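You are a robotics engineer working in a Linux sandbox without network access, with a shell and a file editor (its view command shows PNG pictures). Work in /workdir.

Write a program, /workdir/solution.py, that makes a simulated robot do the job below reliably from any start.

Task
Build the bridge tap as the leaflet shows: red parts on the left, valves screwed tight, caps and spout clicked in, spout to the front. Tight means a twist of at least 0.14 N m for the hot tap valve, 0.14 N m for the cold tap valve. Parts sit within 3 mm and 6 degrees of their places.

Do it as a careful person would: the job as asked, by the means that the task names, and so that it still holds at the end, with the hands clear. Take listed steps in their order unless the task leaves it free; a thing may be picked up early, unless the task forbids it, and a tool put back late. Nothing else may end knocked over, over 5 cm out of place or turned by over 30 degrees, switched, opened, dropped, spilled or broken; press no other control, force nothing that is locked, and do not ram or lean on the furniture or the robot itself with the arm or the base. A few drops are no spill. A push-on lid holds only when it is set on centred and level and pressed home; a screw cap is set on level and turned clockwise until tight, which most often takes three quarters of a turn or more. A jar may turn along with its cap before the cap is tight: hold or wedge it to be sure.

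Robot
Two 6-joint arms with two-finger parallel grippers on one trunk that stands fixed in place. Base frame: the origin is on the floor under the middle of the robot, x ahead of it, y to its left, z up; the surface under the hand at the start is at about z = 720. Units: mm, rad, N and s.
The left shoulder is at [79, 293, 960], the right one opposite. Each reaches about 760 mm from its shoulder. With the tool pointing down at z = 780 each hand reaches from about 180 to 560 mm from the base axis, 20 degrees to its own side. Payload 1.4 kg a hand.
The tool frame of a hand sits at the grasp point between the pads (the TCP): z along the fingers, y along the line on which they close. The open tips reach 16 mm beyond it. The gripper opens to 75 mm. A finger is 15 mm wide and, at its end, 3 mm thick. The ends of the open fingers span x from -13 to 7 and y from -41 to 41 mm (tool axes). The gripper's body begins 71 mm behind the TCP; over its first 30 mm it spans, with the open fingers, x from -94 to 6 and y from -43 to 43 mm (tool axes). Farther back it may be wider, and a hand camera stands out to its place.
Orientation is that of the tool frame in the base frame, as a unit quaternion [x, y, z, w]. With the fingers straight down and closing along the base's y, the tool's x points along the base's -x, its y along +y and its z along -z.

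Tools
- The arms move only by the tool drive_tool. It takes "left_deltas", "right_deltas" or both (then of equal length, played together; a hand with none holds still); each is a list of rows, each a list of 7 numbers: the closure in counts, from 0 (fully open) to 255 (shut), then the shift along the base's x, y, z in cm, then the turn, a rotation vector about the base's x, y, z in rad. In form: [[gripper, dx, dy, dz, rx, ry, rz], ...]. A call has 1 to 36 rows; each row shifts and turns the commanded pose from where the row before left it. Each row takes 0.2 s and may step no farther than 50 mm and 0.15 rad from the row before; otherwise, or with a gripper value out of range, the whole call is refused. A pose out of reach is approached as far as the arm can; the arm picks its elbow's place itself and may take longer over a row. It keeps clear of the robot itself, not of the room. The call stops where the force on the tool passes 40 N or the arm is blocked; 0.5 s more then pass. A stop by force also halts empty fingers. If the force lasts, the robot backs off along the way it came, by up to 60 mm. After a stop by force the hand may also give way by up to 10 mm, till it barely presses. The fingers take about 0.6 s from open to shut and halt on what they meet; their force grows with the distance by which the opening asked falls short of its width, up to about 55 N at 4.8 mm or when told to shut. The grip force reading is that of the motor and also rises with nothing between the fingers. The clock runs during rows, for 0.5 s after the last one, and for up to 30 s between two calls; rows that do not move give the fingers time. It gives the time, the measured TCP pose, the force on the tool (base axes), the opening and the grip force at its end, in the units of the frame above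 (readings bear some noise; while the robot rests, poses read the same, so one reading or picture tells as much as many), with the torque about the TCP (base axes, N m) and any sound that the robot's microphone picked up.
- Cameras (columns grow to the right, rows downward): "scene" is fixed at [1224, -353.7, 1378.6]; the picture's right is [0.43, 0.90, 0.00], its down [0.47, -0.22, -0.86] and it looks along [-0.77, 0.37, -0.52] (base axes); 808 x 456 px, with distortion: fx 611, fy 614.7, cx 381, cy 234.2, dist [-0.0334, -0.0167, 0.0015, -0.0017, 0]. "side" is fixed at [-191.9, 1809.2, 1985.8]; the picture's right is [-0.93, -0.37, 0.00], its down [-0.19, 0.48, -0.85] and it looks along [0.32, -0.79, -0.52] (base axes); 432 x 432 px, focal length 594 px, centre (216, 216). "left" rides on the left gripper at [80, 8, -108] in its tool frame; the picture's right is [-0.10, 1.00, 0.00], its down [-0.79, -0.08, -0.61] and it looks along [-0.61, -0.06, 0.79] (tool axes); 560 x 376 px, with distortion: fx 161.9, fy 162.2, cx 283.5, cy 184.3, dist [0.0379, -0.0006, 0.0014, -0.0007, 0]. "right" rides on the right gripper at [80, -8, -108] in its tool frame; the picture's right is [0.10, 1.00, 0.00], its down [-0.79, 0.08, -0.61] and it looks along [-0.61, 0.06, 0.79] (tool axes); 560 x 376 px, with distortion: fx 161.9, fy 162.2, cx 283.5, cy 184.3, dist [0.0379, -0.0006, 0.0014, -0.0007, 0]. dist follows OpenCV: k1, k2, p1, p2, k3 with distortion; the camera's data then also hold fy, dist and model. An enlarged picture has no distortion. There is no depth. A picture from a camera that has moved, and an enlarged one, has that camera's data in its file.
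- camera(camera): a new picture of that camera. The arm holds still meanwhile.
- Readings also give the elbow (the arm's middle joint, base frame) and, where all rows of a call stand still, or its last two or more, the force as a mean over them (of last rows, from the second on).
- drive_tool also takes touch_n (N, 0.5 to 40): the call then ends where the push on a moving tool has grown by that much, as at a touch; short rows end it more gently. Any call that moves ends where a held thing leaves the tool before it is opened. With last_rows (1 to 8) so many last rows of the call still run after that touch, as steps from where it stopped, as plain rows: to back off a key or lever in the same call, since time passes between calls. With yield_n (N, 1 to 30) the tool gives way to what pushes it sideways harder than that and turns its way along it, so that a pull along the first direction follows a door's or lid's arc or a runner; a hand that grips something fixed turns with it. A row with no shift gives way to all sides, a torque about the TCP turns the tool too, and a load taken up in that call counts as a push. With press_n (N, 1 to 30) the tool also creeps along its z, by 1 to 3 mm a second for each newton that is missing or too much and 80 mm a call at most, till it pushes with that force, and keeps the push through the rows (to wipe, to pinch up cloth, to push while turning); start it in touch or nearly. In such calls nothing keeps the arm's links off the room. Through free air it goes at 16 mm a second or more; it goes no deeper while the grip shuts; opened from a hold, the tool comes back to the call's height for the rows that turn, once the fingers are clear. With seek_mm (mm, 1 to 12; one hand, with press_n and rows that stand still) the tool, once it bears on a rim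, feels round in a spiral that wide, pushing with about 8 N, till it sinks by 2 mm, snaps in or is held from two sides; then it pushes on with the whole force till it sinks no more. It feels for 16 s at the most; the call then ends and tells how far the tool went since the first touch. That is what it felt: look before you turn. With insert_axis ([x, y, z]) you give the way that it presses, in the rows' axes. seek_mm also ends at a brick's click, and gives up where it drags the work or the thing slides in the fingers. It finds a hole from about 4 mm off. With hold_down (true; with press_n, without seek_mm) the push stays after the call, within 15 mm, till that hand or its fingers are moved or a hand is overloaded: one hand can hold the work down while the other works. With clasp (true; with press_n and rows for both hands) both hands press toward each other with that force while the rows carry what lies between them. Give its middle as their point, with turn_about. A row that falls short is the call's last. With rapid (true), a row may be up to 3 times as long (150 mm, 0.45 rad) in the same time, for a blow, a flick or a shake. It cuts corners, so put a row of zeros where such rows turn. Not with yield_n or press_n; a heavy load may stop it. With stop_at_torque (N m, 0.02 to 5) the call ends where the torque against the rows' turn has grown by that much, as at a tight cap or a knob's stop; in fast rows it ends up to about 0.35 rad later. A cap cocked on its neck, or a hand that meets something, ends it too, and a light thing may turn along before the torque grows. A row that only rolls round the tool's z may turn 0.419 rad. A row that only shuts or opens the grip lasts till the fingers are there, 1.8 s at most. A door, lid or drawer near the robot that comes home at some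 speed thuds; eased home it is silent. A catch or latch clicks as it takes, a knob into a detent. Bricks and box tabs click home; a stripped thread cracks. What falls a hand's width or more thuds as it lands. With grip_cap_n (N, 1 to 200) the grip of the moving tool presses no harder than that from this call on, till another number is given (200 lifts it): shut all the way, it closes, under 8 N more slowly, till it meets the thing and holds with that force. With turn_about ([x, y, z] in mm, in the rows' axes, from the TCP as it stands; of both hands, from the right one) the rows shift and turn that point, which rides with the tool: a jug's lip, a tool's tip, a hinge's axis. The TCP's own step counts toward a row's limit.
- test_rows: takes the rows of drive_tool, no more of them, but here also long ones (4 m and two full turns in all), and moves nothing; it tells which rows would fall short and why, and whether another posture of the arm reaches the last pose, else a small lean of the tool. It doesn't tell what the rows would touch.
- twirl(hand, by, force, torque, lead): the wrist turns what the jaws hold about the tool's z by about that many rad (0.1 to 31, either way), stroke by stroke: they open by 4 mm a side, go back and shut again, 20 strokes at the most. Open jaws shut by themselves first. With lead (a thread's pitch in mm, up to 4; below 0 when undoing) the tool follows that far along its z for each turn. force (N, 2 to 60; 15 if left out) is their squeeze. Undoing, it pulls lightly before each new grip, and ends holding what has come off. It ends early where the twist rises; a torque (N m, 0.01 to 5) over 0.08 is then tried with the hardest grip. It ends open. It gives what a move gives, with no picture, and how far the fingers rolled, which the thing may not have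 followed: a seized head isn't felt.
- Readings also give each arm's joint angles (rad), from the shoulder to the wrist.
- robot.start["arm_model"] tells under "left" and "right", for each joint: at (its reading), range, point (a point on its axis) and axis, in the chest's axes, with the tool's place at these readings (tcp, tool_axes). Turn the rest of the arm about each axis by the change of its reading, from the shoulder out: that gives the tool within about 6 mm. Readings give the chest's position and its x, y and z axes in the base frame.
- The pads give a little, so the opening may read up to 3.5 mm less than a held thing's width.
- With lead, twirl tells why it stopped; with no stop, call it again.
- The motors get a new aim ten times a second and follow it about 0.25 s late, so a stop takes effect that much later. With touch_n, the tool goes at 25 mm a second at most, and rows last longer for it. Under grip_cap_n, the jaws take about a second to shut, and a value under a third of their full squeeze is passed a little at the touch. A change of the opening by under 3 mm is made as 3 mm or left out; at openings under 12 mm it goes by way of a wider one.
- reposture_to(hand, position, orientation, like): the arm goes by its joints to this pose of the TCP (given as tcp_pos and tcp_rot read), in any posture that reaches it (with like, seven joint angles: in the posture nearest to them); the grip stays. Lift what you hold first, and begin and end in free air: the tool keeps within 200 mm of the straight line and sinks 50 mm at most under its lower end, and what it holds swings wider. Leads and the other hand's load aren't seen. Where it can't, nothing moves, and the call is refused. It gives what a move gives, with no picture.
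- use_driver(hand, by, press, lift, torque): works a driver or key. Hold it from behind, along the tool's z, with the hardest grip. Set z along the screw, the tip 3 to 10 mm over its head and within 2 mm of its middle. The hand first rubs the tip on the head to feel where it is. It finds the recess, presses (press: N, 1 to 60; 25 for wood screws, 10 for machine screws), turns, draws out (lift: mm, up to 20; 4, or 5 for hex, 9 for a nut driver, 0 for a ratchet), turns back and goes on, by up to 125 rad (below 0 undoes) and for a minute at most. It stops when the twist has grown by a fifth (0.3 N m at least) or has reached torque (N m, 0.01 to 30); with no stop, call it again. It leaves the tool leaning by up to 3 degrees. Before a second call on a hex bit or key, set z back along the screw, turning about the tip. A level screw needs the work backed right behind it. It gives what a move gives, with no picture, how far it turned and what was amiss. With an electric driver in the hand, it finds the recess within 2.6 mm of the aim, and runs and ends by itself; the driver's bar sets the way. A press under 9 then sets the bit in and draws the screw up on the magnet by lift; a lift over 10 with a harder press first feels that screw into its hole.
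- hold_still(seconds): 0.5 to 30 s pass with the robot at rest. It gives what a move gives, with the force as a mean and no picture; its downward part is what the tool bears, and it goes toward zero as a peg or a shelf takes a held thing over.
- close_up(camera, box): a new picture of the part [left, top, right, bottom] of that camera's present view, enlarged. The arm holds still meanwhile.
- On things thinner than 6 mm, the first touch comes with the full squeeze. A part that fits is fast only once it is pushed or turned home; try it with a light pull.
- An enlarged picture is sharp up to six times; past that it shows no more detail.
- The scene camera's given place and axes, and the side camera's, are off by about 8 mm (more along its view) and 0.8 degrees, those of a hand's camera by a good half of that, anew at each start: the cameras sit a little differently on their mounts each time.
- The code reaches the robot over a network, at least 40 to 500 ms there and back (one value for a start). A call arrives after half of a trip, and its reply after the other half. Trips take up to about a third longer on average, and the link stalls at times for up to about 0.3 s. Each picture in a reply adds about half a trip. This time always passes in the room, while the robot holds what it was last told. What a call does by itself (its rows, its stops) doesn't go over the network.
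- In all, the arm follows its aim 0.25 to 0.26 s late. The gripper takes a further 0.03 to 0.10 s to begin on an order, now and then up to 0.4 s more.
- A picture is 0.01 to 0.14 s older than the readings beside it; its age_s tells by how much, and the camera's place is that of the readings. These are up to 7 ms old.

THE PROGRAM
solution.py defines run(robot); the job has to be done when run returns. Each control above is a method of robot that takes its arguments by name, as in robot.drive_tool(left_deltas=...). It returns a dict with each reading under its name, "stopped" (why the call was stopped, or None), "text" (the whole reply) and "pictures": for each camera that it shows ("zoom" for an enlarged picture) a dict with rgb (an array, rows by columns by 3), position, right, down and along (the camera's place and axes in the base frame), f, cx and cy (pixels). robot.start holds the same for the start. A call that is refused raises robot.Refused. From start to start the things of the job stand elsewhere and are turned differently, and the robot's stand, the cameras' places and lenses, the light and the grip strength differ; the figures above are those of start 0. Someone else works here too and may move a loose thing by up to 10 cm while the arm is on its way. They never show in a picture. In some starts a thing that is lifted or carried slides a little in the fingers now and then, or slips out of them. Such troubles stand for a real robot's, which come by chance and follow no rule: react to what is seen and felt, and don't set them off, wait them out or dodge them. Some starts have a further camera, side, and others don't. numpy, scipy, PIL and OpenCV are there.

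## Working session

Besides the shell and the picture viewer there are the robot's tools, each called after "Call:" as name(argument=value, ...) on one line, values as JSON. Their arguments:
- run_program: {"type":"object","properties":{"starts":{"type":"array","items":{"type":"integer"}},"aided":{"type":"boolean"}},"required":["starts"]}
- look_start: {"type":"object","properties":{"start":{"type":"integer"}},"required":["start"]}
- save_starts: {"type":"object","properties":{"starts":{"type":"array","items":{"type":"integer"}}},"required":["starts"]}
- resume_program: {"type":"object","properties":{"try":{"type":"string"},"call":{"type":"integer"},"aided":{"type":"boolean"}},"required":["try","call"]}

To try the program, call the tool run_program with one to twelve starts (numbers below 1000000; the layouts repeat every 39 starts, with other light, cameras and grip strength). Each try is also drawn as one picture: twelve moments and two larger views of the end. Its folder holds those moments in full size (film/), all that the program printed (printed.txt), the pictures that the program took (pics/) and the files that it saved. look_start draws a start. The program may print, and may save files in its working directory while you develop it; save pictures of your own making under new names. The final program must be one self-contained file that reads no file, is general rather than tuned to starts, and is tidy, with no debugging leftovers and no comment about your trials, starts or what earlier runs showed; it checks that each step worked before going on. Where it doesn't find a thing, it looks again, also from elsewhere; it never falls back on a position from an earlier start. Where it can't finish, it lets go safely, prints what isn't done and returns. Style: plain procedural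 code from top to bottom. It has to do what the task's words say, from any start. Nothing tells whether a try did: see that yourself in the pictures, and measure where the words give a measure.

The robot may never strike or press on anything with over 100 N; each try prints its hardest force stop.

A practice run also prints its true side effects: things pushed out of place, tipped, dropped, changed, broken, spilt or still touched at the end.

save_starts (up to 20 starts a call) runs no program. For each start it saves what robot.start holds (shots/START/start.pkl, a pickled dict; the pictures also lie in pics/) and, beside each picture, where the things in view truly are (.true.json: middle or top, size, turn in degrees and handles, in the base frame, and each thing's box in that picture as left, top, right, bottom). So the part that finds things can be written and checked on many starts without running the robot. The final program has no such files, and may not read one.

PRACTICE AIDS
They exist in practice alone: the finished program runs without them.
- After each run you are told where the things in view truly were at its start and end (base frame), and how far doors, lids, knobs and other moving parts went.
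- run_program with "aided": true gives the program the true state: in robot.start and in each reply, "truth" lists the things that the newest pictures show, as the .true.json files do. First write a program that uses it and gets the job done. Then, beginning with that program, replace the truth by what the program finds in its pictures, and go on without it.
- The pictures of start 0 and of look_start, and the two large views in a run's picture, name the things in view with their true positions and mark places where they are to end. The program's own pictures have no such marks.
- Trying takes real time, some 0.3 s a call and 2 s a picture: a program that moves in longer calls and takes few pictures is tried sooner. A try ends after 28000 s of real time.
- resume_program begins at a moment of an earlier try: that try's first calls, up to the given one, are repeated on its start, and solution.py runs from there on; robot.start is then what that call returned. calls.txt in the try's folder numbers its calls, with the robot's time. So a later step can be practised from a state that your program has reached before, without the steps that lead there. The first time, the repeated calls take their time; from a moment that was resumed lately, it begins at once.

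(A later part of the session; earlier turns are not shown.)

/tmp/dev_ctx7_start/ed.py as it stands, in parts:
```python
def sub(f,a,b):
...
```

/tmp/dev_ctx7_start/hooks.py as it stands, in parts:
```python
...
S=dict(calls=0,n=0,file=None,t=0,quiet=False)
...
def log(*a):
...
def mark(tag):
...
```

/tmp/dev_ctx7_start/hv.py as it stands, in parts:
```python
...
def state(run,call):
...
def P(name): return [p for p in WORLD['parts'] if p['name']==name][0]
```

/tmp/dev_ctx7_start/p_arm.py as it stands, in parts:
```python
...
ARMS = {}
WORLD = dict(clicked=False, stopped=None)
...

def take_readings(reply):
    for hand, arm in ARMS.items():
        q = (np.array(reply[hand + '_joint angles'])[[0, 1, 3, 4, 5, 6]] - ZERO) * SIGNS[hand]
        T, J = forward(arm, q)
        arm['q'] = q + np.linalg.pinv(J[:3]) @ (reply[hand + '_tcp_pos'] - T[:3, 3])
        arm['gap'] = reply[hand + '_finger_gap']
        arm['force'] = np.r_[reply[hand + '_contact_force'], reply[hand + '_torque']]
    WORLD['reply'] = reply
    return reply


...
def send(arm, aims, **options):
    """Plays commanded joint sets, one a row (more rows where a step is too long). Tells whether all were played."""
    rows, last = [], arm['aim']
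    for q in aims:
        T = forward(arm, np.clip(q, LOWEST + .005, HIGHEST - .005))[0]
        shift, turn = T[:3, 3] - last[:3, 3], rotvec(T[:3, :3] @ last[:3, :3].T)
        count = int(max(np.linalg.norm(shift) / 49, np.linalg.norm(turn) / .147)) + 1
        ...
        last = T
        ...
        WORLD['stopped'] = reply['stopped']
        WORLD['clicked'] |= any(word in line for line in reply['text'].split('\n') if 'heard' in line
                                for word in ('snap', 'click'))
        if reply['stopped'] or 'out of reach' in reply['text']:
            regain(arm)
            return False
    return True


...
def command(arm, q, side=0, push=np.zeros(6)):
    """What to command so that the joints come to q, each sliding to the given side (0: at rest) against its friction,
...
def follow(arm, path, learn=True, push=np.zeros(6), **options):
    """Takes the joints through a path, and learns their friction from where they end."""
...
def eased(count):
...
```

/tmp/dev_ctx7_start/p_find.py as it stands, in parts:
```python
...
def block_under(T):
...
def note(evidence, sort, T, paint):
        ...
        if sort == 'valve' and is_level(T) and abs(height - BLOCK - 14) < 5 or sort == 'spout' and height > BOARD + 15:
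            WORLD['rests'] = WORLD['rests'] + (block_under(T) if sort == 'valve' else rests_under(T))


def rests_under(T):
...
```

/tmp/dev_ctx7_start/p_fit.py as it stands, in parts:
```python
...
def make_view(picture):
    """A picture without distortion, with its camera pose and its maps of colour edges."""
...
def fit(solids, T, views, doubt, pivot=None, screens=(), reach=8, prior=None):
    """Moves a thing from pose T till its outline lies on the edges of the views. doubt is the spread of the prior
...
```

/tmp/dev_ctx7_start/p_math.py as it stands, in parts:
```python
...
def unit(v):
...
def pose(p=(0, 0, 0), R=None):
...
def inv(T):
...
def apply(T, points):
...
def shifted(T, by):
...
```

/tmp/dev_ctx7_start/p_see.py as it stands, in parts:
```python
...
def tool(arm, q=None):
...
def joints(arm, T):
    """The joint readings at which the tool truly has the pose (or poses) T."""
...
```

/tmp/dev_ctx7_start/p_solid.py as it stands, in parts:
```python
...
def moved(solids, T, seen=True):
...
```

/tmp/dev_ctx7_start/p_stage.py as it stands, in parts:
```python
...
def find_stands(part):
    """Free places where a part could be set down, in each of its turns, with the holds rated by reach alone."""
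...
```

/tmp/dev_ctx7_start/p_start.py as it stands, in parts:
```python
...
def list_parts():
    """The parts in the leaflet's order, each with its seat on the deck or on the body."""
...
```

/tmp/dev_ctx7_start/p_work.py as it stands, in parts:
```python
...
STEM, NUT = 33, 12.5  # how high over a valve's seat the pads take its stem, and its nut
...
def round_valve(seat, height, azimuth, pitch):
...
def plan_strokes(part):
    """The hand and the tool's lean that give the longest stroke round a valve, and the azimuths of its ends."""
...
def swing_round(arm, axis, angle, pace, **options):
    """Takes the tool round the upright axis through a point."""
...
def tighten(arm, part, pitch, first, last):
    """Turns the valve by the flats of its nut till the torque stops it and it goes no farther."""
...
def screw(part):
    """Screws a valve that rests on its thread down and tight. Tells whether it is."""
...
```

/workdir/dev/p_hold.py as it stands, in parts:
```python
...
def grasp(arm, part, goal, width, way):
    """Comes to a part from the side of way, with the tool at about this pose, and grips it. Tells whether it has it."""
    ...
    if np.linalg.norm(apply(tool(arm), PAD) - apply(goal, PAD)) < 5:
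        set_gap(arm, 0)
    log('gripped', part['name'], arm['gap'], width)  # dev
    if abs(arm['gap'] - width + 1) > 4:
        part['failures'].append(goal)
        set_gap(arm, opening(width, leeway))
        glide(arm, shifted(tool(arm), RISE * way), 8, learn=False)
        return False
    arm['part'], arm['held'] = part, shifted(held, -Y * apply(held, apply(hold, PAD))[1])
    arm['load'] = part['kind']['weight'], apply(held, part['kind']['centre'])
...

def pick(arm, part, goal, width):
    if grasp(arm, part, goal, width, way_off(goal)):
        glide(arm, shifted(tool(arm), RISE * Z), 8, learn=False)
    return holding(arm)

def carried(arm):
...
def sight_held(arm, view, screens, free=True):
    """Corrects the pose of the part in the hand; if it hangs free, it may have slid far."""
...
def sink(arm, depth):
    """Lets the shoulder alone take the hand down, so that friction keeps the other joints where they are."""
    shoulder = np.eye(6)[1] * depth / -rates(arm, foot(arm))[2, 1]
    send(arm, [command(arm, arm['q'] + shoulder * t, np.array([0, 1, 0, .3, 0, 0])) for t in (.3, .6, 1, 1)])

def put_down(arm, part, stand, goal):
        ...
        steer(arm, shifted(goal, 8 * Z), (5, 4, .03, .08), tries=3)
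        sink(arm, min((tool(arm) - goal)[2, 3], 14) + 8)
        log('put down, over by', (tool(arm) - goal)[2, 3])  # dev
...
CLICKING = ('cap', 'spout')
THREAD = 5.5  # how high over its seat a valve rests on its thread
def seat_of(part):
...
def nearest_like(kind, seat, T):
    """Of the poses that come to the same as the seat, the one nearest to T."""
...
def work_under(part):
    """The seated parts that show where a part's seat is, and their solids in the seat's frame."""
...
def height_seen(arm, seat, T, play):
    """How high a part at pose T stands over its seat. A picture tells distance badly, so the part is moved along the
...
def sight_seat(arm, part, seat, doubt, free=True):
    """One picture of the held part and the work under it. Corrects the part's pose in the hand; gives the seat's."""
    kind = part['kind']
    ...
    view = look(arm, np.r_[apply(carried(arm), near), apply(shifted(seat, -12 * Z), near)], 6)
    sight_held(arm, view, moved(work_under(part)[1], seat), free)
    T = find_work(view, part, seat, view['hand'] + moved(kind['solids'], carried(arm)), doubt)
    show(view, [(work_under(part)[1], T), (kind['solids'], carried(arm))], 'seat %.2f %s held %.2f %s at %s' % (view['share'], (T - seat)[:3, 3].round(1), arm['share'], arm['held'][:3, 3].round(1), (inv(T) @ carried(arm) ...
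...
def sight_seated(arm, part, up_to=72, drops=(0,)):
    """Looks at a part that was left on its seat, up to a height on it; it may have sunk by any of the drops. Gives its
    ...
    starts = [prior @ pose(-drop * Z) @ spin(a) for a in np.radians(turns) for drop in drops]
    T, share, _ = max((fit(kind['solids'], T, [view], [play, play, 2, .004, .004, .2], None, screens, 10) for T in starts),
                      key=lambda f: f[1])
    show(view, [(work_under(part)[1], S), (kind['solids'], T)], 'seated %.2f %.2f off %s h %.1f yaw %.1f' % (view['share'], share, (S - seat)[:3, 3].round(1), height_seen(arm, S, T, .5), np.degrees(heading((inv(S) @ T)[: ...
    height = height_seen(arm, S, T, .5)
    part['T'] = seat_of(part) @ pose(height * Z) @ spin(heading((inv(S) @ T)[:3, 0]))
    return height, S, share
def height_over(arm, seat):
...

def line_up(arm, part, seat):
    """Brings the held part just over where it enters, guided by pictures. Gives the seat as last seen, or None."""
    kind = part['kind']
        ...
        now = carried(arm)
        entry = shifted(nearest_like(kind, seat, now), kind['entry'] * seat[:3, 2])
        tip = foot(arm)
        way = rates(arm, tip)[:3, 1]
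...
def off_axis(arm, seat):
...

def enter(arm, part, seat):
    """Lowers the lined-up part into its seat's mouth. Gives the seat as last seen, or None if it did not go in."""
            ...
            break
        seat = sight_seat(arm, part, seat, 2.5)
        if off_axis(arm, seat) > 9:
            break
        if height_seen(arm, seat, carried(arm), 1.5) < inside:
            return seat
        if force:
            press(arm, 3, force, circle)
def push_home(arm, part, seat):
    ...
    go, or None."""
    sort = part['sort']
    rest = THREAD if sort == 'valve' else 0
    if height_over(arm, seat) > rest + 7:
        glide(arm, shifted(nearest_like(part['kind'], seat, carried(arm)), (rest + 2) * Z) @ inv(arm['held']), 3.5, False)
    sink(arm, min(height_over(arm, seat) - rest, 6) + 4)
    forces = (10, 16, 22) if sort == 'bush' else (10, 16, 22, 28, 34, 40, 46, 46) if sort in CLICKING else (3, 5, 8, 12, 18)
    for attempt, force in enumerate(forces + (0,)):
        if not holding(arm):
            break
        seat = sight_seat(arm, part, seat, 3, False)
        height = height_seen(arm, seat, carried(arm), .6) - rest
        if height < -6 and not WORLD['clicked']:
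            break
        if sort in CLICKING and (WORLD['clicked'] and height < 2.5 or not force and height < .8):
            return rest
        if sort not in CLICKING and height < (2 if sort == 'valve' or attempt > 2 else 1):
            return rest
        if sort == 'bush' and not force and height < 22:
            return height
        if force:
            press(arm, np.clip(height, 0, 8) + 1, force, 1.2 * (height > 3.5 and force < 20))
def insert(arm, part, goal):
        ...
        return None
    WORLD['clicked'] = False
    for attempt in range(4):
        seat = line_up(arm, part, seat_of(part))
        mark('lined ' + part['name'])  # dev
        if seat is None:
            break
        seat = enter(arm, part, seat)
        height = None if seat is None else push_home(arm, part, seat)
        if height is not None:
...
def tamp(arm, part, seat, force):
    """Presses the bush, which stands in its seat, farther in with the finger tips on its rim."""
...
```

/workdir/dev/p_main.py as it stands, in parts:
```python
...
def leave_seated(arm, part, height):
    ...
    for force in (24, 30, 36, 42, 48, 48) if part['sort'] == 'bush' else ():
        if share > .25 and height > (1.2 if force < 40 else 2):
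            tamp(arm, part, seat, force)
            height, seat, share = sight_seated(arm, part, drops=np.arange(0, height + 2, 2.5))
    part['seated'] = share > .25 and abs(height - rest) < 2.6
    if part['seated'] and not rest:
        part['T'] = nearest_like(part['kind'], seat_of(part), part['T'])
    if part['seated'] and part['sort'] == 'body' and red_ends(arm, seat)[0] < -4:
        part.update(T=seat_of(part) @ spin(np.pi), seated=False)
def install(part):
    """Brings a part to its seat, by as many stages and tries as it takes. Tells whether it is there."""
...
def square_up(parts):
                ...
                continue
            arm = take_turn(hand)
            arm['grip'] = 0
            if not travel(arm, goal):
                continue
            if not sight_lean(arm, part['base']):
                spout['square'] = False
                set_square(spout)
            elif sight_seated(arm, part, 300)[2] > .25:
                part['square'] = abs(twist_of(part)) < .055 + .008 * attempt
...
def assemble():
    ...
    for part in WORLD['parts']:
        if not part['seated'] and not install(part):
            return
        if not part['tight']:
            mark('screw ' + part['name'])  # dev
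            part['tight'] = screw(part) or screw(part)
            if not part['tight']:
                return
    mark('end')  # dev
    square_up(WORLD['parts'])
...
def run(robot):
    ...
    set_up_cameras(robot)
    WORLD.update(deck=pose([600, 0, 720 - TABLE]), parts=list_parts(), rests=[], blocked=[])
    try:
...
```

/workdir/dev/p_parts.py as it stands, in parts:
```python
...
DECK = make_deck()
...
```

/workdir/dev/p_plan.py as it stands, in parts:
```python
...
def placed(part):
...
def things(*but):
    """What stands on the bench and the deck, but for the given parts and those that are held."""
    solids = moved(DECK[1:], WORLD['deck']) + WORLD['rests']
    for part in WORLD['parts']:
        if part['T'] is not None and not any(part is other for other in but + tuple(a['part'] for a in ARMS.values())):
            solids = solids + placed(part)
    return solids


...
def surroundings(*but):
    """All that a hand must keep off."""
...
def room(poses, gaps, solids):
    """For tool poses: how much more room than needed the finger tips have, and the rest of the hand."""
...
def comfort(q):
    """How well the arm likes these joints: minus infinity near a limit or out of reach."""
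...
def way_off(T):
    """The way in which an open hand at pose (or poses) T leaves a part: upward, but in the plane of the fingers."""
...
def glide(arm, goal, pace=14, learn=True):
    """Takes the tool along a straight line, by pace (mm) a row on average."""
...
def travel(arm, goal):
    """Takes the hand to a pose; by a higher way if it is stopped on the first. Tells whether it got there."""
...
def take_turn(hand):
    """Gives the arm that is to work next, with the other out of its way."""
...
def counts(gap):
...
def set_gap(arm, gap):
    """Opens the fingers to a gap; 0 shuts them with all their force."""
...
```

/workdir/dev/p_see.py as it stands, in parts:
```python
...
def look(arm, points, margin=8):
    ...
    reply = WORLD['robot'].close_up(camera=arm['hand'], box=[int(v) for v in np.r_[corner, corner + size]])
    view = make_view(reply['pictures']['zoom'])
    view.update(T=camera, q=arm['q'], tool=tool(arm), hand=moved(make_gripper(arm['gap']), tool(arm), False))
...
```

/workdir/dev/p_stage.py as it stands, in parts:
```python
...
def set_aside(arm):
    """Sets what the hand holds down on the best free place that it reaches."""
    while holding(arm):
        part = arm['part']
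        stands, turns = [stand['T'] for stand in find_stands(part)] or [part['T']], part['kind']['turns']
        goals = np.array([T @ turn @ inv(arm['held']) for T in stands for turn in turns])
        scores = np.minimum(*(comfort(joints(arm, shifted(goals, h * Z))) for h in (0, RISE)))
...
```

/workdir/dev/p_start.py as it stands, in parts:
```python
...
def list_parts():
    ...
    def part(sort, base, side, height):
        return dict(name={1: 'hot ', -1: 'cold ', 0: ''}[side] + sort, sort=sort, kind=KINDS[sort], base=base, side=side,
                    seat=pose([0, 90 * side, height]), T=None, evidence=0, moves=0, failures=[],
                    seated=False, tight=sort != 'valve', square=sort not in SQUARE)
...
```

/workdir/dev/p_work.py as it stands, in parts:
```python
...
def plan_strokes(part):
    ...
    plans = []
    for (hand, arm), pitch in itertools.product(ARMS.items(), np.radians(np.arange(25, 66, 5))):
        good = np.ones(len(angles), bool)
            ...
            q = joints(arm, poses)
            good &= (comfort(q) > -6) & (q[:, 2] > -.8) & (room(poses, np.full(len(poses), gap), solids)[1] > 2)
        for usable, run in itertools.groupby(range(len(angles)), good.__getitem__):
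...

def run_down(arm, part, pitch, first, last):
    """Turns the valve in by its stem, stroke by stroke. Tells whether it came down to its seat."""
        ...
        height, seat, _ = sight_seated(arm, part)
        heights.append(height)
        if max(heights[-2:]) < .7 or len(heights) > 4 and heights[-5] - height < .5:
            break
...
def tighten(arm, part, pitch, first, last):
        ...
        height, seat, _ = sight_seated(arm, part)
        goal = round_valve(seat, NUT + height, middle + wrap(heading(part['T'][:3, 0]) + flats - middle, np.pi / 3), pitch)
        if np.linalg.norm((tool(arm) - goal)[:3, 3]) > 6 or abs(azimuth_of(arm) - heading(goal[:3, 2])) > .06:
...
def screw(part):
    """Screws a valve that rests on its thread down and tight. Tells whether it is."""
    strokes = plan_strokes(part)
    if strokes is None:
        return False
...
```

```bash
cd /workdir; cat > dev/strk.py <<'EOF'
from hv import *
import re
hooks.S['quiet']=True
def plan(part,lim,top):
    seat, solids, angles = seat_of(part), surroundings(part), np.radians(np.arange(-120, 121, 5))
    plans = []
    for (hand, arm), pitch in itertools.product(ARMS.items(), np.radians(np.arange(25, 76, 5))):
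        good = np.ones(len(angles), bool)
        for height, gap in ((STEM + 6, 26.), (NUT, 42.)):
            poses = np.array([round_valve(seat, height, a, pitch) for a in angles])
            q = joints(arm, poses)
            good &= (comfort(q) > -6) & (q[:, 2] > lim) & (room(poses, np.full(len(poses), gap), solids)[1] > 2)
        for usable, run in itertools.groupby(range(len(angles)), good.__getitem__):
            run = list(run)
            spare = max(0, len(run) - 27) // 2
            if usable:
                plans.append((min(len(run), 27) + .2 * spare - 6 * pitch, hand, pitch, angles[run[-1] - spare], angles[run[0] + spare]))
    if not plans: return 'none'
    _,hand,pitch,a,b=max(plans)
    j=lambda h,az: joints(ARMS[hand],round_valve(seat,h,az,pitch))[2]
    return '%s p%.0f %4.0f..%4.0f J3 %.2f %.2f %.2f top %.2f'%(hand[0],*np.degrees([pitch,a,b]),j(STEM+6,a),j(STEM+6,(a+b)/2),j(STEM+6,b),j(top,(a+b)/2))
for run in ('036_start37','036_start30','036_start18','036_start19','036_start27','036_start16','036_start6','036_start35'):
    for l in open('/workdir/runs/%s/log.txt'%run):
        m=re.search(r'^\[(\d+) .*MARK screw (.*) cpu',l)
        if m:
            state(run,int(m.group(1)));p=P(m.group(2))
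            print(run[4:],seat_of(p)[:2,3].round(),*[plan(p,lim,STEM+50)+' |' for lim in(-.8,-.6,-.45)])
EOF
./py dev/strk.py
```

```text
start37 [587. -10.] l p70   30.. -90 J3 -0.75 0.18 -0.71 top 0.13 | l p75   25.. -90 J3 -0.40 0.25 -0.57 top 0.21 | l p75   25.. -85 J3 -0.40 0.25 -0.38 top 0.21 |
start37 [ 582. -190.] r p45   80.. -55 J3 -0.80 0.08 -0.73 top -0.03 | r p55   75.. -55 J3 -0.46 0.31 -0.58 top 0.23 | r p60   75.. -50 J3 -0.39 0.41 -0.34 top 0.34 |
start30 [596.  95.] l p70   45.. -85 J3 -0.70 0.35 -0.61 top 0.30 | l p65   40.. -80 J3 -0.55 0.27 -0.48 top 0.21 | l p70   40.. -80 J3 -0.44 0.35 -0.38 top 0.30 |
start30 [594. -85.] r p60   85.. -40 J3 -0.78 0.18 -0.71 top 0.10 | r p70   85.. -40 J3 -0.56 0.35 -0.50 top 0.30 | r p75   80.. -40 J3 -0.25 0.41 -0.39 top 0.37 |
start18 [672.  65.] l p75   30.. -70 J3 -0.68 -0.04 -0.63 top -0.07 | l p75   25.. -65 J3 -0.52 -0.04 -0.49 top -0.07 | l p75   20.. -60 J3 -0.41 -0.04 -0.38 top -0.07 |
start18 [ 676. -115.] r p70   70.. -35 J3 -0.77 -0.04 -0.76 top -0.09 | r p70   65.. -30 J3 -0.58 -0.04 -0.58 top -0.09 | r p70   60.. -25 J3 -0.44 -0.04 -0.44 top -0.09 |
start19 [607. 163.] l p55   50.. -75 J3 -0.77 0.15 -0.64 top 0.07 | l p65   50.. -75 J3 -0.58 0.34 -0.45 top 0.28 | l p75   50.. -75 J3 -0.40 0.48 -0.27 top 0.44 |
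start19 [613. -17.] r p70   85.. -30 J3 -0.77 0.11 -0.68 top 0.06 | r p75   80.. -30 J3 -0.43 0.18 -0.54 top 0.15 | r p75   80.. -25 J3 -0.43 0.18 -0.38 top 0.15 |
start27 [549.  15.] l p65   35.. -95 J3 -0.70 0.33 -0.62 top 0.27 | l p60   30.. -90 J3 -0.55 0.24 -0.49 top 0.17 | l p75   30.. -95 J3 -0.27 0.47 -0.43 top 0.43 |
start27 [ 555. -165.] r p30   80.. -50 J3 -0.71 -0.23 -0.73 top -0.38 | r p40   80.. -50 J3 -0.54 0.05 -0.55 top -0.06 | r p50   80.. -50 J3 -0.40 0.29 -0.42 top 0.20 |
start16 [571.   7.] l p60   30.. -90 J3 -0.76 0.11 -0.79 top 0.03 | l p70   30.. -90 J3 -0.51 0.29 -0.54 top 0.24 | l p75   30.. -90 J3 -0.40 0.35 -0.43 top 0.32 |
start16 [ 573. -173.] r p40   80.. -50 J3 -0.71 -0.00 -0.67 top -0.12 | r p50   80.. -50 J3 -0.56 0.25 -0.50 top 0.15 | r p60   80.. -50 J3 -0.44 0.45 -0.37 top 0.38 |
start6 [603. 117.] l p60   45.. -80 J3 -0.73 0.17 -0.72 top 0.10 | l p70   45.. -80 J3 -0.53 0.34 -0.50 top 0.29 | l p75   45.. -80 J3 -0.43 0.41 -0.39 top 0.37 |
start6 [609. -63.] r p75   85.. -40 J3 -0.57 0.30 -0.65 top 0.26 | r p75   85.. -35 J3 -0.57 0.30 -0.41 top 0.26 | r p75   80.. -35 J3 -0.36 0.30 -0.41 top 0.26 |
start35 [615.  42.] l p70   35.. -85 J3 -0.76 0.16 -0.76 top 0.11 | l p70   30.. -80 J3 -0.53 0.16 -0.52 top 0.11 | l p75   30.. -80 J3 -0.42 0.23 -0.41 top 0.19 |
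start35 [ 612. -138.] r p60   80.. -45 J3 -0.77 0.20 -0.67 top 0.13 | r p70   80.. -45 J3 -0.56 0.37 -0.46 top 0.32 | r p65   75.. -40 J3 -0.44 0.29 -0.37 top 0.23 |
```

```bash
cd /workdir; for s in 37 30; do echo == $s; awk '/MARK screw cold/{p=1} p' runs/036_start$s/log.txt | grep -v paint | cut -c1-170 | head -42; done
```

```text
== 37
[360 813] MARK screw cold valve cpu 155
[360 813] strokes right [ 45.  80. -55.]
[360 813] travel right [ 581.02 -195.91  929.44] rows 15 spare 2.00
[361 817] TRUTH bridge body [613. -90. 820.   6.] y-90 hot tap valve [617.   0. 865.   6.] y-75 cold tap valve [ 618. -180.  871.    6.] y-79
[362 817] #166 seated 0.05 0.03 off [ 3.9 -2.1 -0.9] h 4.6 yaw 12.4
[363 819] REPLY ['stopped in row 5 (right hand): the force on the tool passed its limit at 40 N (the readings are from after the stop); the commanded pose is now the meas
[364 820] TRUTH bridge body [612. -90. 820.   4.] y-90 hot tap valve [616.   0. 865.   4.] y-75 cold tap valve [ 616. -180.  870.    4.] y-92
[365 820] #167 seated 0.19 0.18 off [20.1 -1.9  8.7] h 4.6 yaw 16.7
[367 825] TRUTH bridge body [613. -90. 820.   6.] y-90 hot tap valve [618.   0. 865.   6.] y-75 cold tap valve [ 618. -180.  871.    6.] y-93
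[369 828] steer 4 [ 5.91 -0.79  1.32 -0.19 -1.26  0.56]
[370 829] TRUTH bridge body [610. -90. 819.   0.] y-90 hot tap valve [609.   0. 864.   0.] y-75 cold tap valve [ 610. -180.  869.    0.] y-93
[371 830] TRUTH bridge body [612. -90. 820.   4.] y-90 hot tap valve [615.   0. 865.   4.] y-75 cold tap valve [ 615. -180.  870.    4.] y-93
[372 830] #168 seated 0.25 0.22 off [24.   0.8  4. ] h 6.5 yaw -3.1
[373 832] TRUTH cold tap valve [ 617. -180.  870.    5.] y-98
[374 834] TRUTH bridge body [613. -90. 820.   6.] y-90 hot tap valve [618.   0. 865.   6.] y-75
[375 836] TRUTH hot tap valve [616.   0. 865.   5.] y-75
[375 836] REPLY ['stopped in row 6 (right hand): the force on the tool passed its limit at 40 N (the readings are from after the stop); the commanded pose is now the meas
[376 837] TRUTH hot tap valve [618.   0. 865.   6.] y-75
[377 839] steer 4 [ 8.38 -2.74  2.85 -1.12 -1.75  0.57]
[378 840] TRUTH bridge body [609. -90. 819.   0.] y-90 hot tap valve [609.   0. 864.   0.] y-75 cold tap valve [ 609. -180.  869.    0.] y-100
[380 848] REPLY ['stopped in row 2 (right hand): the force on the tool passed its limit at 40 N (the readings are from after the stop); the commanded pose is now the meas
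[382 848] #169 seated 0.14 0.12 off [-16.6 -14.9  12.9] h 6.6 yaw 1.6
[383 851] TRUTH bridge body [611. -91. 819.   0.] y-90 hot tap valve [611.  -1. 864.   0.] y-75
[386 857] steer 4 [-23.59  -9.9   -0.13  -1.5    3.45  28.2 ]
[389 866] TRUTH cold tap valve [ 611. -180.  869.    0.] y-100
[390 866] #170 seated 0.43 0.37 off [ 4.1 -1.3 -1.1] h 5.5 yaw -9.9
[394 872] steer 4 [ 0.17  0.36  1.43 -0.38  0.22  0.35]
[395 874] TRUTH cold tap valve [ 609. -180.  869.    0.] y-100
[399 888] #171 seated 0.45 0.34 off [13.6 -0.1  8.5] h 4.5 yaw -22.5
[399 888] strokes right [ 45.  80. -55.]
[399 888] travel right [ 581.02 -195.91  929.44] rows 5 spare 1.89
[401 891] #172 seated 0.40 0.35 off [16.1 -0.3  2.5] h 4.9 yaw -23.7
[402 893] REPLY ['stopped in row 6 (right hand): the force on the tool passed its limit at 40 N (the readings are from after the stop); the commanded pose is now the meas
[404 894] #173 seated 0.44 0.40 off [18.8 -2.1  4.6] h 4.8 yaw -23.1
[408 901] steer 4 [ 0.8   0.42  2.6  -0.1  -0.24  0.5 ]
[409 902] TRUTH bridge body [609. -90. 819.   1.] y-90 hot tap valve [609.   0. 864.   1.] y-75
[410 909] TRUTH deck flange [ 611. -181.  774.    0.] y-34
[411 910] TRUTH cold tap valve [ 611. -181.  868.    0.] y1
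[412 910] #174 seated 0.05 0.03 off [-0.6  1.   2.6] h 6.0 yaw -6.1
[413 911] REPLY ['stopped in row 1 (right hand): the force on the tool passed its limit at 40 N (the readings are from after the stop); the commanded pose is now the meas
[416 916] TRUTH bridge body [611. -91. 819.   0.] y-90
[417 918] steer 4 [-4.61 -3.33 -0.48  1.82  0.47 28.16]
== 30
[322 807] MARK screw cold valve cpu 105
[322 807] strokes right [ 60.  85. -40.]
[322 807] travel right [593.37 -92.4  927.27] rows 11 spare 0.84
[324 813] #139 seated 0.48 0.36 off [ 5.8 -2.9  1. ] h 5.5 yaw 34.1
[326 817] #140 seated 0.56 0.45 off [ 2.2 -4.8 -2.1] h 4.9 yaw 28.1
[330 825] steer 4 [-0.55 -0.03 -1.31  0.22 -0.36 -0.51]
[331 826] TRUTH cold tap valve [606. -81. 882.   3.] y-36
[332 833] TRUTH cold tap valve [605. -95. 885.   3.] y-160
[333 835] TRUTH cold tap valve [604. -99. 884.   5.] y-161
[334 841] TRUTH cold tap valve [679. -65. 763.  59.] y-104
[335 841] #141 seated 0.60 0.25 off [ 1.4 -3.8 -1.1] h 4.4 yaw 13.5
[339 849] steer 4 [-0.57 -0.15  0.8   0.36 -0.35 -0.29]
[344 866] #142 seated 0.61 0.21 off [ 1.2 -4.2 -2.8] h 5.6 yaw 7.5
[345 868] steer 1 [-0.37 -0.08 -0.09  0.08 -0.22 -0.08]
[350 884] #143 seated 0.61 0.23 off [ 1.4 -3.8 -1.1] h 3.9 yaw 5.8
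[351 887] steer 1 [-0.68  0.13 -0.8   0.1   0.03 -0.04]
[356 903] #144 seated 0.67 0.22 off [ 1.8 -4.3 -1.2] h 2.8 yaw 5.0
[360 912] steer 4 [-0.37  0.01 -1.75  0.57 -0.54 -0.43]
[365 928] #145 seated 0.55 0.25 off [ 2.1 -3.6 -1.2] h 4.9 yaw -2.4
[365 928] strokes right [ 60.  85. -40.]
[365 928] travel right [593.37 -92.4  927.27] rows 4 spare 1.77
[367 931] #146 seated 0.50 0.09 off [ 4.9 -3.1 -0.3] h 1.2 yaw -16.4
[369 936] #147 seated 0.64 0.24 off [ 2.4 -4.1 -0.8] h -0.7 yaw -9.5
[371 938] #148 seated 0.54 0.15 off [ 2.2 -3.7 -1.5] h 1.0 yaw -32.8
[372 943] steer 0 [-0.85  0.17  0.7   0.06 -0.07  0.01]
[374 946] steer 1 [-0.52  0.09 -0.89  0.4   0.04  0.13]
[375 948] tighten gap 0.00 stopped False gone 0.00
[377 949] #149 seated 0.48 0.08 off [-2.6 -2.5 -0.9] h -1.1 yaw -10.6
[378 954] steer 0 [0.04 0.62 0.07 0.04 0.03 0.06]
[384 964] steer 5 [-0.23 -0.09 -1.6  -0.04 -0.   -0.05]
[385 966] tighten gap 0.00 stopped False gone 0.00
[387 968] #150 seated 0.61 0.19 off [-2.5 -0.3 -0.8] h -4.5 yaw -31.5
[389 974] steer 1 [ 0.   -0.32 -0.5  -0.04 -0.09  0.01]
[392 980] steer 2 [ 0.24  0.12 -0.26  0.49 -0.2   0.04]
[393 981] tighten gap 0.00 stopped False gone 0.00
[395 983] #151 seated 0.45 0.11 off [-2.1 -2.7 -0.8] h -6.6 yaw -20.4
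[396 988] steer 0 [-0.16 -0.19 -0.39  0.09  0.03 -0.08]
[399 994] steer 2 [ 0.89  0.13 -0.15 -0.03 -0.38 -0.07]
[400 995] tighten gap 34.80 stopped False gone 0.00
[402 996] #152 seated 0.60 0.14 off [-1.8 -0.6 -0.6] h -9.3 yaw -35.0
[403 999] steer 0 [-0.48  0.1   0.31 -0.02 -0.02  0.07]
[406 1005] steer 2 [-0.18  0.32 -0.19  0.18 -0.26  0.18]
```

```bash
cd /workdir; awk '/MARK cold valve/{p=1} p' runs/036_start21/log.txt | grep -vE "paint|steer|overlook|travel" | cut -c1-200 | head -60; grep -n "SURVEY" runs/036_start21/log.txt | head -1 | cut -c1-500
```

```text
[289 742] MARK cold valve cpu 90
[289 742] PLAN cold valve -0.75 right  None 0 [1, 23] -0.31 -0.45 0 0
[292 753] #119 cold valve 0.51 [ 0.8  -0.81 -2.35]
[294 756] #120 cold valve 0.46 [ 0.14 -0.94 -0.29]
[298 764] gripped cold valve 7.90 8.20
[299 767] REPLY ['stopped in row 7 (right hand): the held thing left the tool; the commanded pose is now the measured one'] [[0.5, -0.3, -0.3], [0.02, 0.0, -0.01], [-0.9, 0.4, -2.3], [0.0, -0.08, 0.0]
[300 768] LOST cold valve 0.00
[300 768] MARK cold valve cpu 90
[302 773] #121 scan [ 375. -455.]
[304 778] #122 scan [ 615. -455.]
[306 783] #123 scan [ 375. -205.]
[308 788] #124 scan [ 615. -205.]
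[311 800] #125 scan [375.  35.]
[313 804] #126 scan [615.  35.]
[315 809] #127 scan [375. 285.]
[316 809] #128 spot [419. 311.]: bush 18 T88 [432. 278. 746.]
[318 817] #129 scan [615. 285.]
[319 817] #130 spot [701. 235.]: shroud -9 T109 [695. 223. 754.]
[319 817] #131 spot [715. 173.]: handle -24 T0 [735. 164. 732.]
[320 817] #132 spot [741. 321.]: bush -5 T85 [719. 352. 727.]
[320 817] SURVEY cold valve? hot shroud135:448,-198,742,T0 cold shroud119:636,-352,740,T0 hot handle142:552,-291,742,T0 cold handle151:532,-443,742,T0 hot cap81:461,-279,737,T0 cold cap90:481,-342,737
[323 831] #133 scan [ 275. -215.]
[324 831] #134 spot [ 197. -283.]: bush -15 T81 [ 195. -296.  726.]
[326 838] #135 scan [ 465. -215.]
[327 838] #136 spot [ 581. -221.]: bush -29 T79 [ 591. -223.  743.]
[328 838] #137 spot [559. -97.]: shroud -82 T100 [567. -89. 752.]
[330 845] #138 scan [ 645. -215.]
[331 845] #139 spot [589. -57.]: cap -45 T90 [580. -75. 743.]
[331 845] #140 spot [589. -79.]: cap -46 T87 [583. -74. 742.]
[332 845] #141 spot [ 571. -221.]: shroud -20 T99 [ 564. -215.  752.]
[334 857] #142 scan [ 275. -215.]
[336 861] #143 scan [ 465. -215.]
[337 861] #144 spot [ 569. -229.]: cap -51 T89 [ 597. -246.  743.]
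[339 866] #145 scan [ 645. -215.]
[340 866] #146 spot [593. -91.]: cap -43 T96 [589. -76. 743.]
[340 866] #147 spot [593. -57.]: cap -43 T96 [589. -76. 743.]
[341 866] #148 spot [ 573. -229.]: cap -55 T91 [ 572. -248.  743.]
[343 879] #149 scan [ 275. -485.]
[344 879] #150 spot [ 155. -383.]: bush 15 T87 [ 166. -364.  728.]
[345 879] #151 spot [ 165. -415.]: shroud -9 T109 [ 155. -390.  736.]
[347 886] #152 scan [ 465. -485.]
[349 889] #153 scan [ 645. -485.]
[351 894] #154 scan [ 275. -485.]
[352 894] #155 spot [ 165. -485.]: bush 17 T96 [ 163. -484.  730.]
[352 894] #156 spot [ 175. -451.]: shroud 30 T84 [ 169. -448.  730.]
[354 902] #157 scan [ 465. -485.]
[356 907] #158 scan [ 645. -485.]
[359 919] #159 scan [275.  45.]
[361 922] #160 scan [465.  45.]
[362 922] #161 spot [563.  55.]: cap -0 T84 [563.  54. 742.]
[362 922] #162 spot [559.  31.]: shroud -1 T94 [575.  55. 751.]
[363 922] #163 spot [559. -71.]: shroud -74 T100 [559. -92. 752.]
[363 922] #164 spot [ 561. -103.]: bush -82 T0 [526. -78. 733.]
[365 931] #165 scan [645.  45.]
[366 931] #166 spot [565.  55.]: shroud -33 T99 [563.  62. 752.]
[367 931] #167 spot [601. -85.]: cap -38 T89 [589. -91. 742.]
[368 931] #168 spot [ 559. -105.]: shroud -70 T0 [575. -96. 734.]
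[369 931] #169 spot [639.  63.]: bush -10 T83 [606.  52. 779.]
[370 931] #170 spot [559. -73.]: shroud -70 T104 [559. -94. 753.]
[371 931] #171 spot [709. 143.]: handle -33 T0 [721. 161. 732.]
127:[65 210] SURVEY hot flange151:412,107,732,T24 cold flange173:496,256,734,T0 body104:378,-4,766,T5 hot valve111:713,-279,767,T0 cold valve98:712,-343,768,T0 hot shroud135:448,-198,742,T0 cold shroud119:636,-352,740,T0 hot handle142:552,-291,742,T0 cold handle151:532,-443,742,T0 hot cap81:461,-279,737,T0 cold cap90:481,-342,737,T0 bush129:509,85,750,T0 spout92:667,194,751,T89
```

```bash
cd /workdir/runs/036_start21/v; python3 /workdir/mont.py /tmp/m.png 2 120.jpg 122.jpg 124.jpg 153.jpg
```

```text
(no output)
```

View /tmp/m.png

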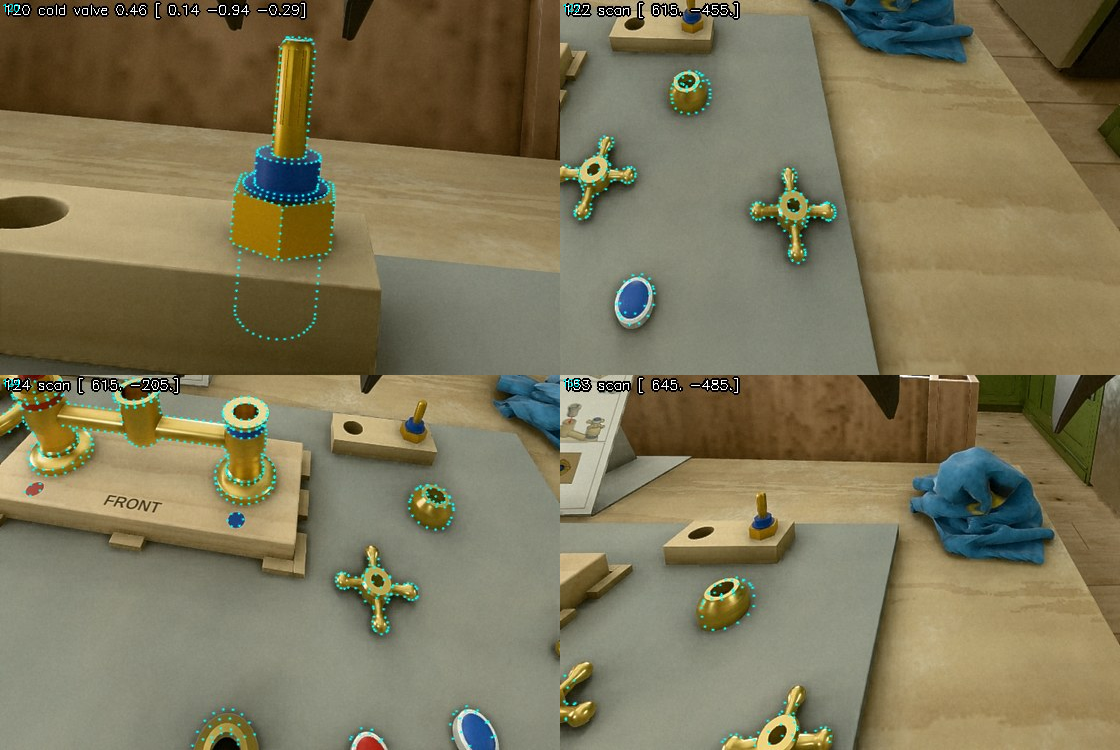

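```bash
cd /workdir/dev; cp -r /workdir/dev /tmp/dev_ctx8_start 2>/dev/null; grep -n "rests'\]" *.py | grep -v "^final"; python3 - <<'EOF'
from ed import sub
# sounds
sub('p_arm.py','''def take_readings(reply):
''','''def listen(reply):
    """Notes whether a part has snapped home, or popped out again."""
    for line in reply['text'].split('\\n'):
        for sound in re.findall('snap|click|pop', line.partition('heard')[2]):
            WORLD['clicked'] = sound != 'pop'
    return reply


def take_readings(reply):
''')
sub('p_arm.py','''    WORLD['reply'] = reply
    return reply
''','''    WORLD['reply'] = listen(reply)
    return reply
''')
sub('p_arm.py','''        WORLD['clicked'] |= any(word in line for line in reply['text'].split('\\n') if 'heard' in line
                                for word in ('snap', 'click'))
''','')
sub('p_see.py',"make_view(reply['pictures']['zoom'])","make_view(listen(reply)['pictures']['zoom'])")
# rests
sub('p_plan.py','''    solids = moved(DECK[1:], WORLD['deck']) + WORLD['rests']
    for part in WORLD['parts']:
        if part['T'] is not None and not any(part is other for other in but + tuple(a['part'] for a in ARMS.values())):
            solids = solids + placed(part)
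    return solids
''','''    solids, but = moved(DECK[1:], WORLD['deck']), but + tuple(arm['part'] for arm in ARMS.values())
    for part in WORLD['parts']:
        if part['T'] is not None:
            solids = solids + part['rest'] + ([] if any(part is other for other in but) else placed(part))
    return solids
''')
sub('p_find.py',"WORLD['rests'] = WORLD['rests'] + (block_under(T) if sort == 'valve' else rests_under(T))","part['rest'] = block_under(T) if sort == 'valve' else rests_under(T)")
sub('p_start.py',"T=None, evidence=0, moves=0, failures=[],","T=None, evidence=0, moves=0, failures=[], rest=[], lay=[],")
sub('p_main.py',"parts=list_parts(), rests=[], blocked=[]","parts=list_parts(), blocked=[]")
# setting aside
sub('p_hold.py','''    if grasp(arm, part, goal, width, way_off(goal)):
        glide''','''    if grasp(arm, part, goal, width, way_off(goal)):
        part['lay'] = [] if part['T'][2, 2] > .9 else [part['T']]
        glide''')
sub('p_stage.py','''    """Sets what the hand holds down on the best free place that it reaches."""''','''    """Sets what the hand holds down on the best free place that it reaches, or back as it lay."""''')
sub('p_stage.py','''        stands, turns = [stand['T'] for stand in find_stands(part)] or [part['T']], part['kind']['turns']
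''','''        stands, turns = [stand['T'] for stand in find_stands(part)] + part['lay'] or [part['T']], part['kind']['turns']
        part['lay'] = []
''')
sub('p_hold.py','''    send(arm, [command(arm, arm['q'] + shoulder * t, np.array([0, 1, 0, .3, 0, 0])) for t in (.3, .6, 1, 1)])''',
'''    shares = np.r_[np.linspace(0, 1, max(4, int(depth / 2.5)))[1:], 1]
    send(arm, [command(arm, arm['q'] + shoulder * t, np.array([0, 1, 0, .3, 0, 0])) for t in shares])''')
sub('p_hold.py',"sink(arm, min((tool(arm) - goal)[2, 3], 14) + 8)","sink(arm, min((tool(arm) - goal)[2, 3], 14) + 6)")
# insertion
sub('p_hold.py','''    sight_held(arm, view, moved(work_under(part)[1], seat), free)
''','''    if free or part['sort'] != 'spout':
        sight_held(arm, view, moved(work_under(part)[1], seat), free)
''')
sub('p_hold.py','''    """One picture of the held part and the work under it. Corrects the part's pose in the hand; gives the seat's."""''',
'''    """One picture of the held part and the work under it. Corrects the part's pose in the hand (but not the entered
    spout's, of which only a plain tube shows); gives the seat's."""''')
sub('p_hold.py','''    T, share, _ = max((fit(kind['solids'], T, [view], [play, play, 2, .004, .004, .2], None, screens, 10) for T in starts),
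                      key=lambda f: f[1])''','''    tilt = .05 if part['sort'] == 'bush' else .004
    T, share, _ = max((fit(kind['solids'], T, [view], [play, play, 2, tilt, tilt, .2], None, screens, 10) for T in starts),
                      key=lambda f: f[1])''')
sub('p_hold.py',"part['T'] = seat_of(part) @ pose(height * Z) @ spin","part['T'] = seat_of(part) @ pose(max(height, 0) * Z) @ spin")
sub('p_hold.py','''def line_up(arm, part, seat):
    """Brings the held part just over where it enters, guided by pictures. Gives the seat as last seen, or None."""''',
'''def line_up(arm, part, seat, beyond):
    """Brings the held part just over where it enters, or by beyond (mm) farther from the camera, guided by pictures.
    Gives the seat as last seen, or None."""''')
sub('p_hold.py','''        entry = shifted(nearest_like(kind, seat, now), kind['entry'] * seat[:3, 2])
''','''        sight = unit((seat[:3, 3] - apply(tool(arm), arm['lens'][:3, 3])) * [1, 1, 0])
        entry = shifted(nearest_like(kind, seat, now), kind['entry'] * seat[:3, 2] + beyond * sight)
''')
sub('p_hold.py','''        seat = sight_seat(arm, part, seat, 2.5)
        if off_axis(arm, seat) > 9:
            break
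        if height_seen(arm, seat, carried(arm), 1.5) < inside:
            return seat
''','''        seat = sight_seat(arm, part, seat, 2.5, False)
        if off_axis(arm, seat) > 9 and not snapped(part):
            break
        if height_seen(arm, seat, carried(arm), 1.5) < inside or snapped(part):
            return seat
''')
sub('p_hold.py','''def enter(arm, part, seat):''','''def snapped(part):
    return part['sort'] in CLICKING and WORLD['clicked']


def enter(arm, part, seat):''')
sub('p_hold.py','''    sort = part['sort']
    rest = THREAD if sort == 'valve' else 0
    if height_over(arm, seat) > rest + 7:
        glide(arm, shifted(nearest_like(part['kind'], seat, carried(arm)), (rest + 2) * Z) @ inv(arm['held']), 3.5, False)
    sink(arm, min(height_over(arm, seat) - rest, 6) + 4)
''','''    sort = part['sort']
    rest = THREAD if sort == 'valve' else 0
    if height_over(arm, seat) > rest + 7 and sort != 'bush' and not snapped(part):
        glide(arm, shifted(nearest_like(part['kind'], seat, carried(arm)), (rest + 2) * Z) @ inv(arm['held']), 3.5, False)
    if not snapped(part):
        sink(arm, min(height_over(arm, seat) - rest, 6) + 4)
''')
sub('p_hold.py','''        seat = sight_seat(arm, part, seat, 3, False)
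        height = height_seen(arm, seat, carried(arm), .6) - rest
        if height < -6 and not WORLD['clicked']:
            break
        if sort in CLICKING and (WORLD['clicked'] and height < 2.5 or not force and height < .8):
            return rest
        if sort not in CLICKING and height < (2 if sort == 'valve' or attempt > 2 else 1):
            return rest
        if sort == 'bush' and not force and height < 22:
            return height
''','''        seat = sight_seat(arm, part, seat, 3, False)
        height = height_seen(arm, seat, carried(arm), .6) - rest
        if snapped(part) or sort not in CLICKING and -6 < height < (2 if sort == 'valve' or attempt > 2 else 1):
            return rest
        if height < -6:
            break
        if not force and height < (1.5 if sort in CLICKING else 22 if sort == 'bush' else 5):
            return rest + max(height, 0)
''')
sub('p_hold.py','''    WORLD['clicked'] = False
    for attempt in range(4):
        seat = line_up(arm, part, seat_of(part))
''','''    WORLD['clicked'] = False
    for beyond in np.array([0, 0, 1, -1, 2, -2]) * min(kind['catch'], 2):
        seat = line_up(arm, part, seat_of(part), beyond)
''')
sub('p_main.py','''        if share > .25 and height > (1.2 if force < 40 else 2):
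            tamp(arm, part, seat, force)
            height, seat, share = sight_seated(arm, part, drops=np.arange(0, height + 2, 2.5))
    part['seated'] = share > .25 and abs(height - rest) < 2.6
    if part['seated'] and not rest:
        part['T'] = nearest_like(part['kind'], seat_of(part), part['T'])
''','''        if height > (1.2 if force < 40 else 2):
            tamp(arm, part, seat, force)
            height, seat, share = sight_seated(arm, part, drops=np.arange(0, height + 2, 2.5))
    part['seated'] = snapped(part) or share > .25 and abs(height - rest) < 2.6
    if part['seated'] and not rest:
        part['T'] = nearest_like(part['kind'], seat_of(part), part['T'])
''')
sub('p_main.py','''        if not part['seated'] and not install(part):
            return
        if not part['tight']:
            mark('screw ' + part['name'])  # dev
            part['tight'] = screw(part) or screw(part)
            if not part['tight']:
                return
''','''        for attempt in range(4):
            if not part['seated'] and not install(part):
                return
            part['tight'] = part['tight'] or screw(part)
        if not part['tight']:
            return
''')
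# screwing
sub('p_work.py',"np.radians(np.arange(25, 66, 5))","np.radians(np.arange(25, 71, 5))")
sub('p_work.py',"(q[:, 2] > -.8)","(q[:, 2] > -.52)")
sub('p_work.py','''def run_down(arm, part, pitch, first, last):''','''def swing_open(arm, seat, height, pitch, start, end):
    """Takes the open fingers round the valve's stem from one azimuth to another."""
    poses = [round_valve(seat, STEM + height, start + (end - start) * t, pitch) for t in eased(int(abs(end - start) / .12) + 2)]
    follow(arm, joints(arm, np.array(poses)))


def run_down(arm, part, pitch, first, last):''')
sub('p_work.py','''        heights.append(height)
''','''        height = np.clip(height, 0, THREAD + 2)
        heights.append(height)
''')
sub('p_work.py','''        set_gap(arm, 0)
        swing_round(arm, seat[:3, 3], last - first, .085, push=np.r_[-1.5 * Z, 0, 0, 0])
        set_gap(arm, 24)
        back = [round_valve(seat, STEM + height, last + (first - last) * t, pitch) for t in eased(int((first - last) / .12) + 2)]
        follow(arm, joints(arm, np.array(back)))
''','''        set_gap(arm, 0)
        if arm['gap'] < 3:
            part.update(seated=False, T=None)
            return False
        swing_round(arm, seat[:3, 3], last - first, .085, push=np.r_[-1.5 * Z, 0, 0, 0])
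        set_gap(arm, 24)
        swing_open(arm, seat, height, pitch, last, first)
''')
sub('p_work.py',"round_valve(seat, NUT + height, middle","round_valve(seat, NUT + max(height, 0), middle")
sub('p_work.py','''    strokes = plan_strokes(part)
''','''    mark('screw ' + part['name'])  # dev
    strokes = plan_strokes(part)
''')
sub('p_work.py','''    arm = take_turn(hand)
    arm['grip'] = counts(24)
    if not travel(arm, round_valve(seat_of(part), STEM + 41, first, pitch)):
        return False
    height, seat, _ = sight_seated(arm, part)
    glide(arm, round_valve(seat, STEM + height, first, pitch), 6)
    done = run_down(arm, part, pitch, first, last) and tighten(arm, part, pitch, first, last)
''','''    arm, middle = take_turn(hand), (first + last) / 2
    arm['grip'] = counts(24)
    if not travel(arm, round_valve(seat_of(part), STEM + 50, middle, pitch)):
        return False
    height, seat, _ = sight_seated(arm, part)
    height = np.clip(height, 0, THREAD + 2)
    glide(arm, round_valve(seat, STEM + height, middle, pitch), 6)
    swing_open(arm, seat, height, pitch, middle, first)
    done = run_down(arm, part, pitch, first, last) and tighten(arm, part, pitch, first, last)
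    set_gap(arm, 42)
''')
EOF
head -20 p_math.py; cat head.txt; cat build.py; cat wrapper.py; cat /workdir/res.sh
```

```text
p_find.py:172:            WORLD['rests'] = WORLD['rests'] + (block_under(T) if sort == 'valve' else rests_under(T))
p_plan.py:22:    solids = moved(DECK[1:], WORLD['deck']) + WORLD['rests']
stub.py:15:    WORLD['rests']=moved([box(-20,20,-50,50,-22,0,False)],pose((P['hot valve']['T']+P['cold valve']['T'])[:3,3]/2))+moved([box(-16,16,-22,-10,50,60,False),box(-145,20,-22,-10,138,148,False)],P['spout']['T'])
import itertools

import numpy as np
import cv2
from scipy.optimize import least_squares
from scipy.spatial import ConvexHull
from scipy.spatial.transform import Rotation

X, Y, Z = np.eye(3)


# ---------------------------------------------------------------- poses (4 x 4, mm)

def unit(v):
    return np.asarray(v, float) / (np.linalg.norm(v) + 1e-12)


def rot(vector):
    return cv2.Rodrigues(np.array(vector, float))[0]

"""Builds the bridge tap.

Each hand's camera is calibrated on the deck, and the loose parts are found by fitting their outlines to its pictures.
Every part is then picked, turned over or passed on where need be, steered onto its seat by eye and checked there.
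"""
import re,ast
order='math solid fit arm parts see plan hold work find stage start main'.split()
head=open('/workdir/dev/head.txt').read()
out=[]
for n in order:
    L=[l for l in open('/workdir/dev/p_%s.py'%n).read().split('\n') if not l.endswith('# dev') and not re.match(r'from p_\w+ import \*',l)]
    out.append('\n'.join(L).strip('\n'))
s=head+'\n\n\n'.join(out)+'\n'
ast.parse(s)
open('/workdir/dev/final.py','w').write(s)
print(len(s.split('\n')),'lines; longest',max(map(len,s.split('\n'))), [w for w in('log(','show(','mark(','trace(','hooks') if re.search(r'\b'+re.escape(w),s)])
import sys; sys.path.insert(0,'/workdir/dev')
import hooks, p_main
def run(robot):
    p_main.run(hooks.Proxy(robot))
#!/bin/bash
# res.sh RUN_START CALL [python statements]  -> writes solution.py that resumes from a mark
cat > /workdir/solution.py <<X
import sys; sys.path.insert(0,'/workdir/dev')
import hooks
from p_main import *
def P(name): return [p for p in WORLD['parts'] if p['name']==name][0]
def run(robot):
    robot=hooks.Proxy(robot)
    hooks.restore('/workdir/runs/$1/m/$(printf %04d $2).pkl',robot)
    take_readings(robot.start)
    ${3:-assemble()}
    for arm in ARMS.values():
        set_aside(arm);park(arm)
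    print([(p['name'],k) for p in WORLD['parts'] for k in('seated','tight','square') if not p.get(k,1)])
X
```

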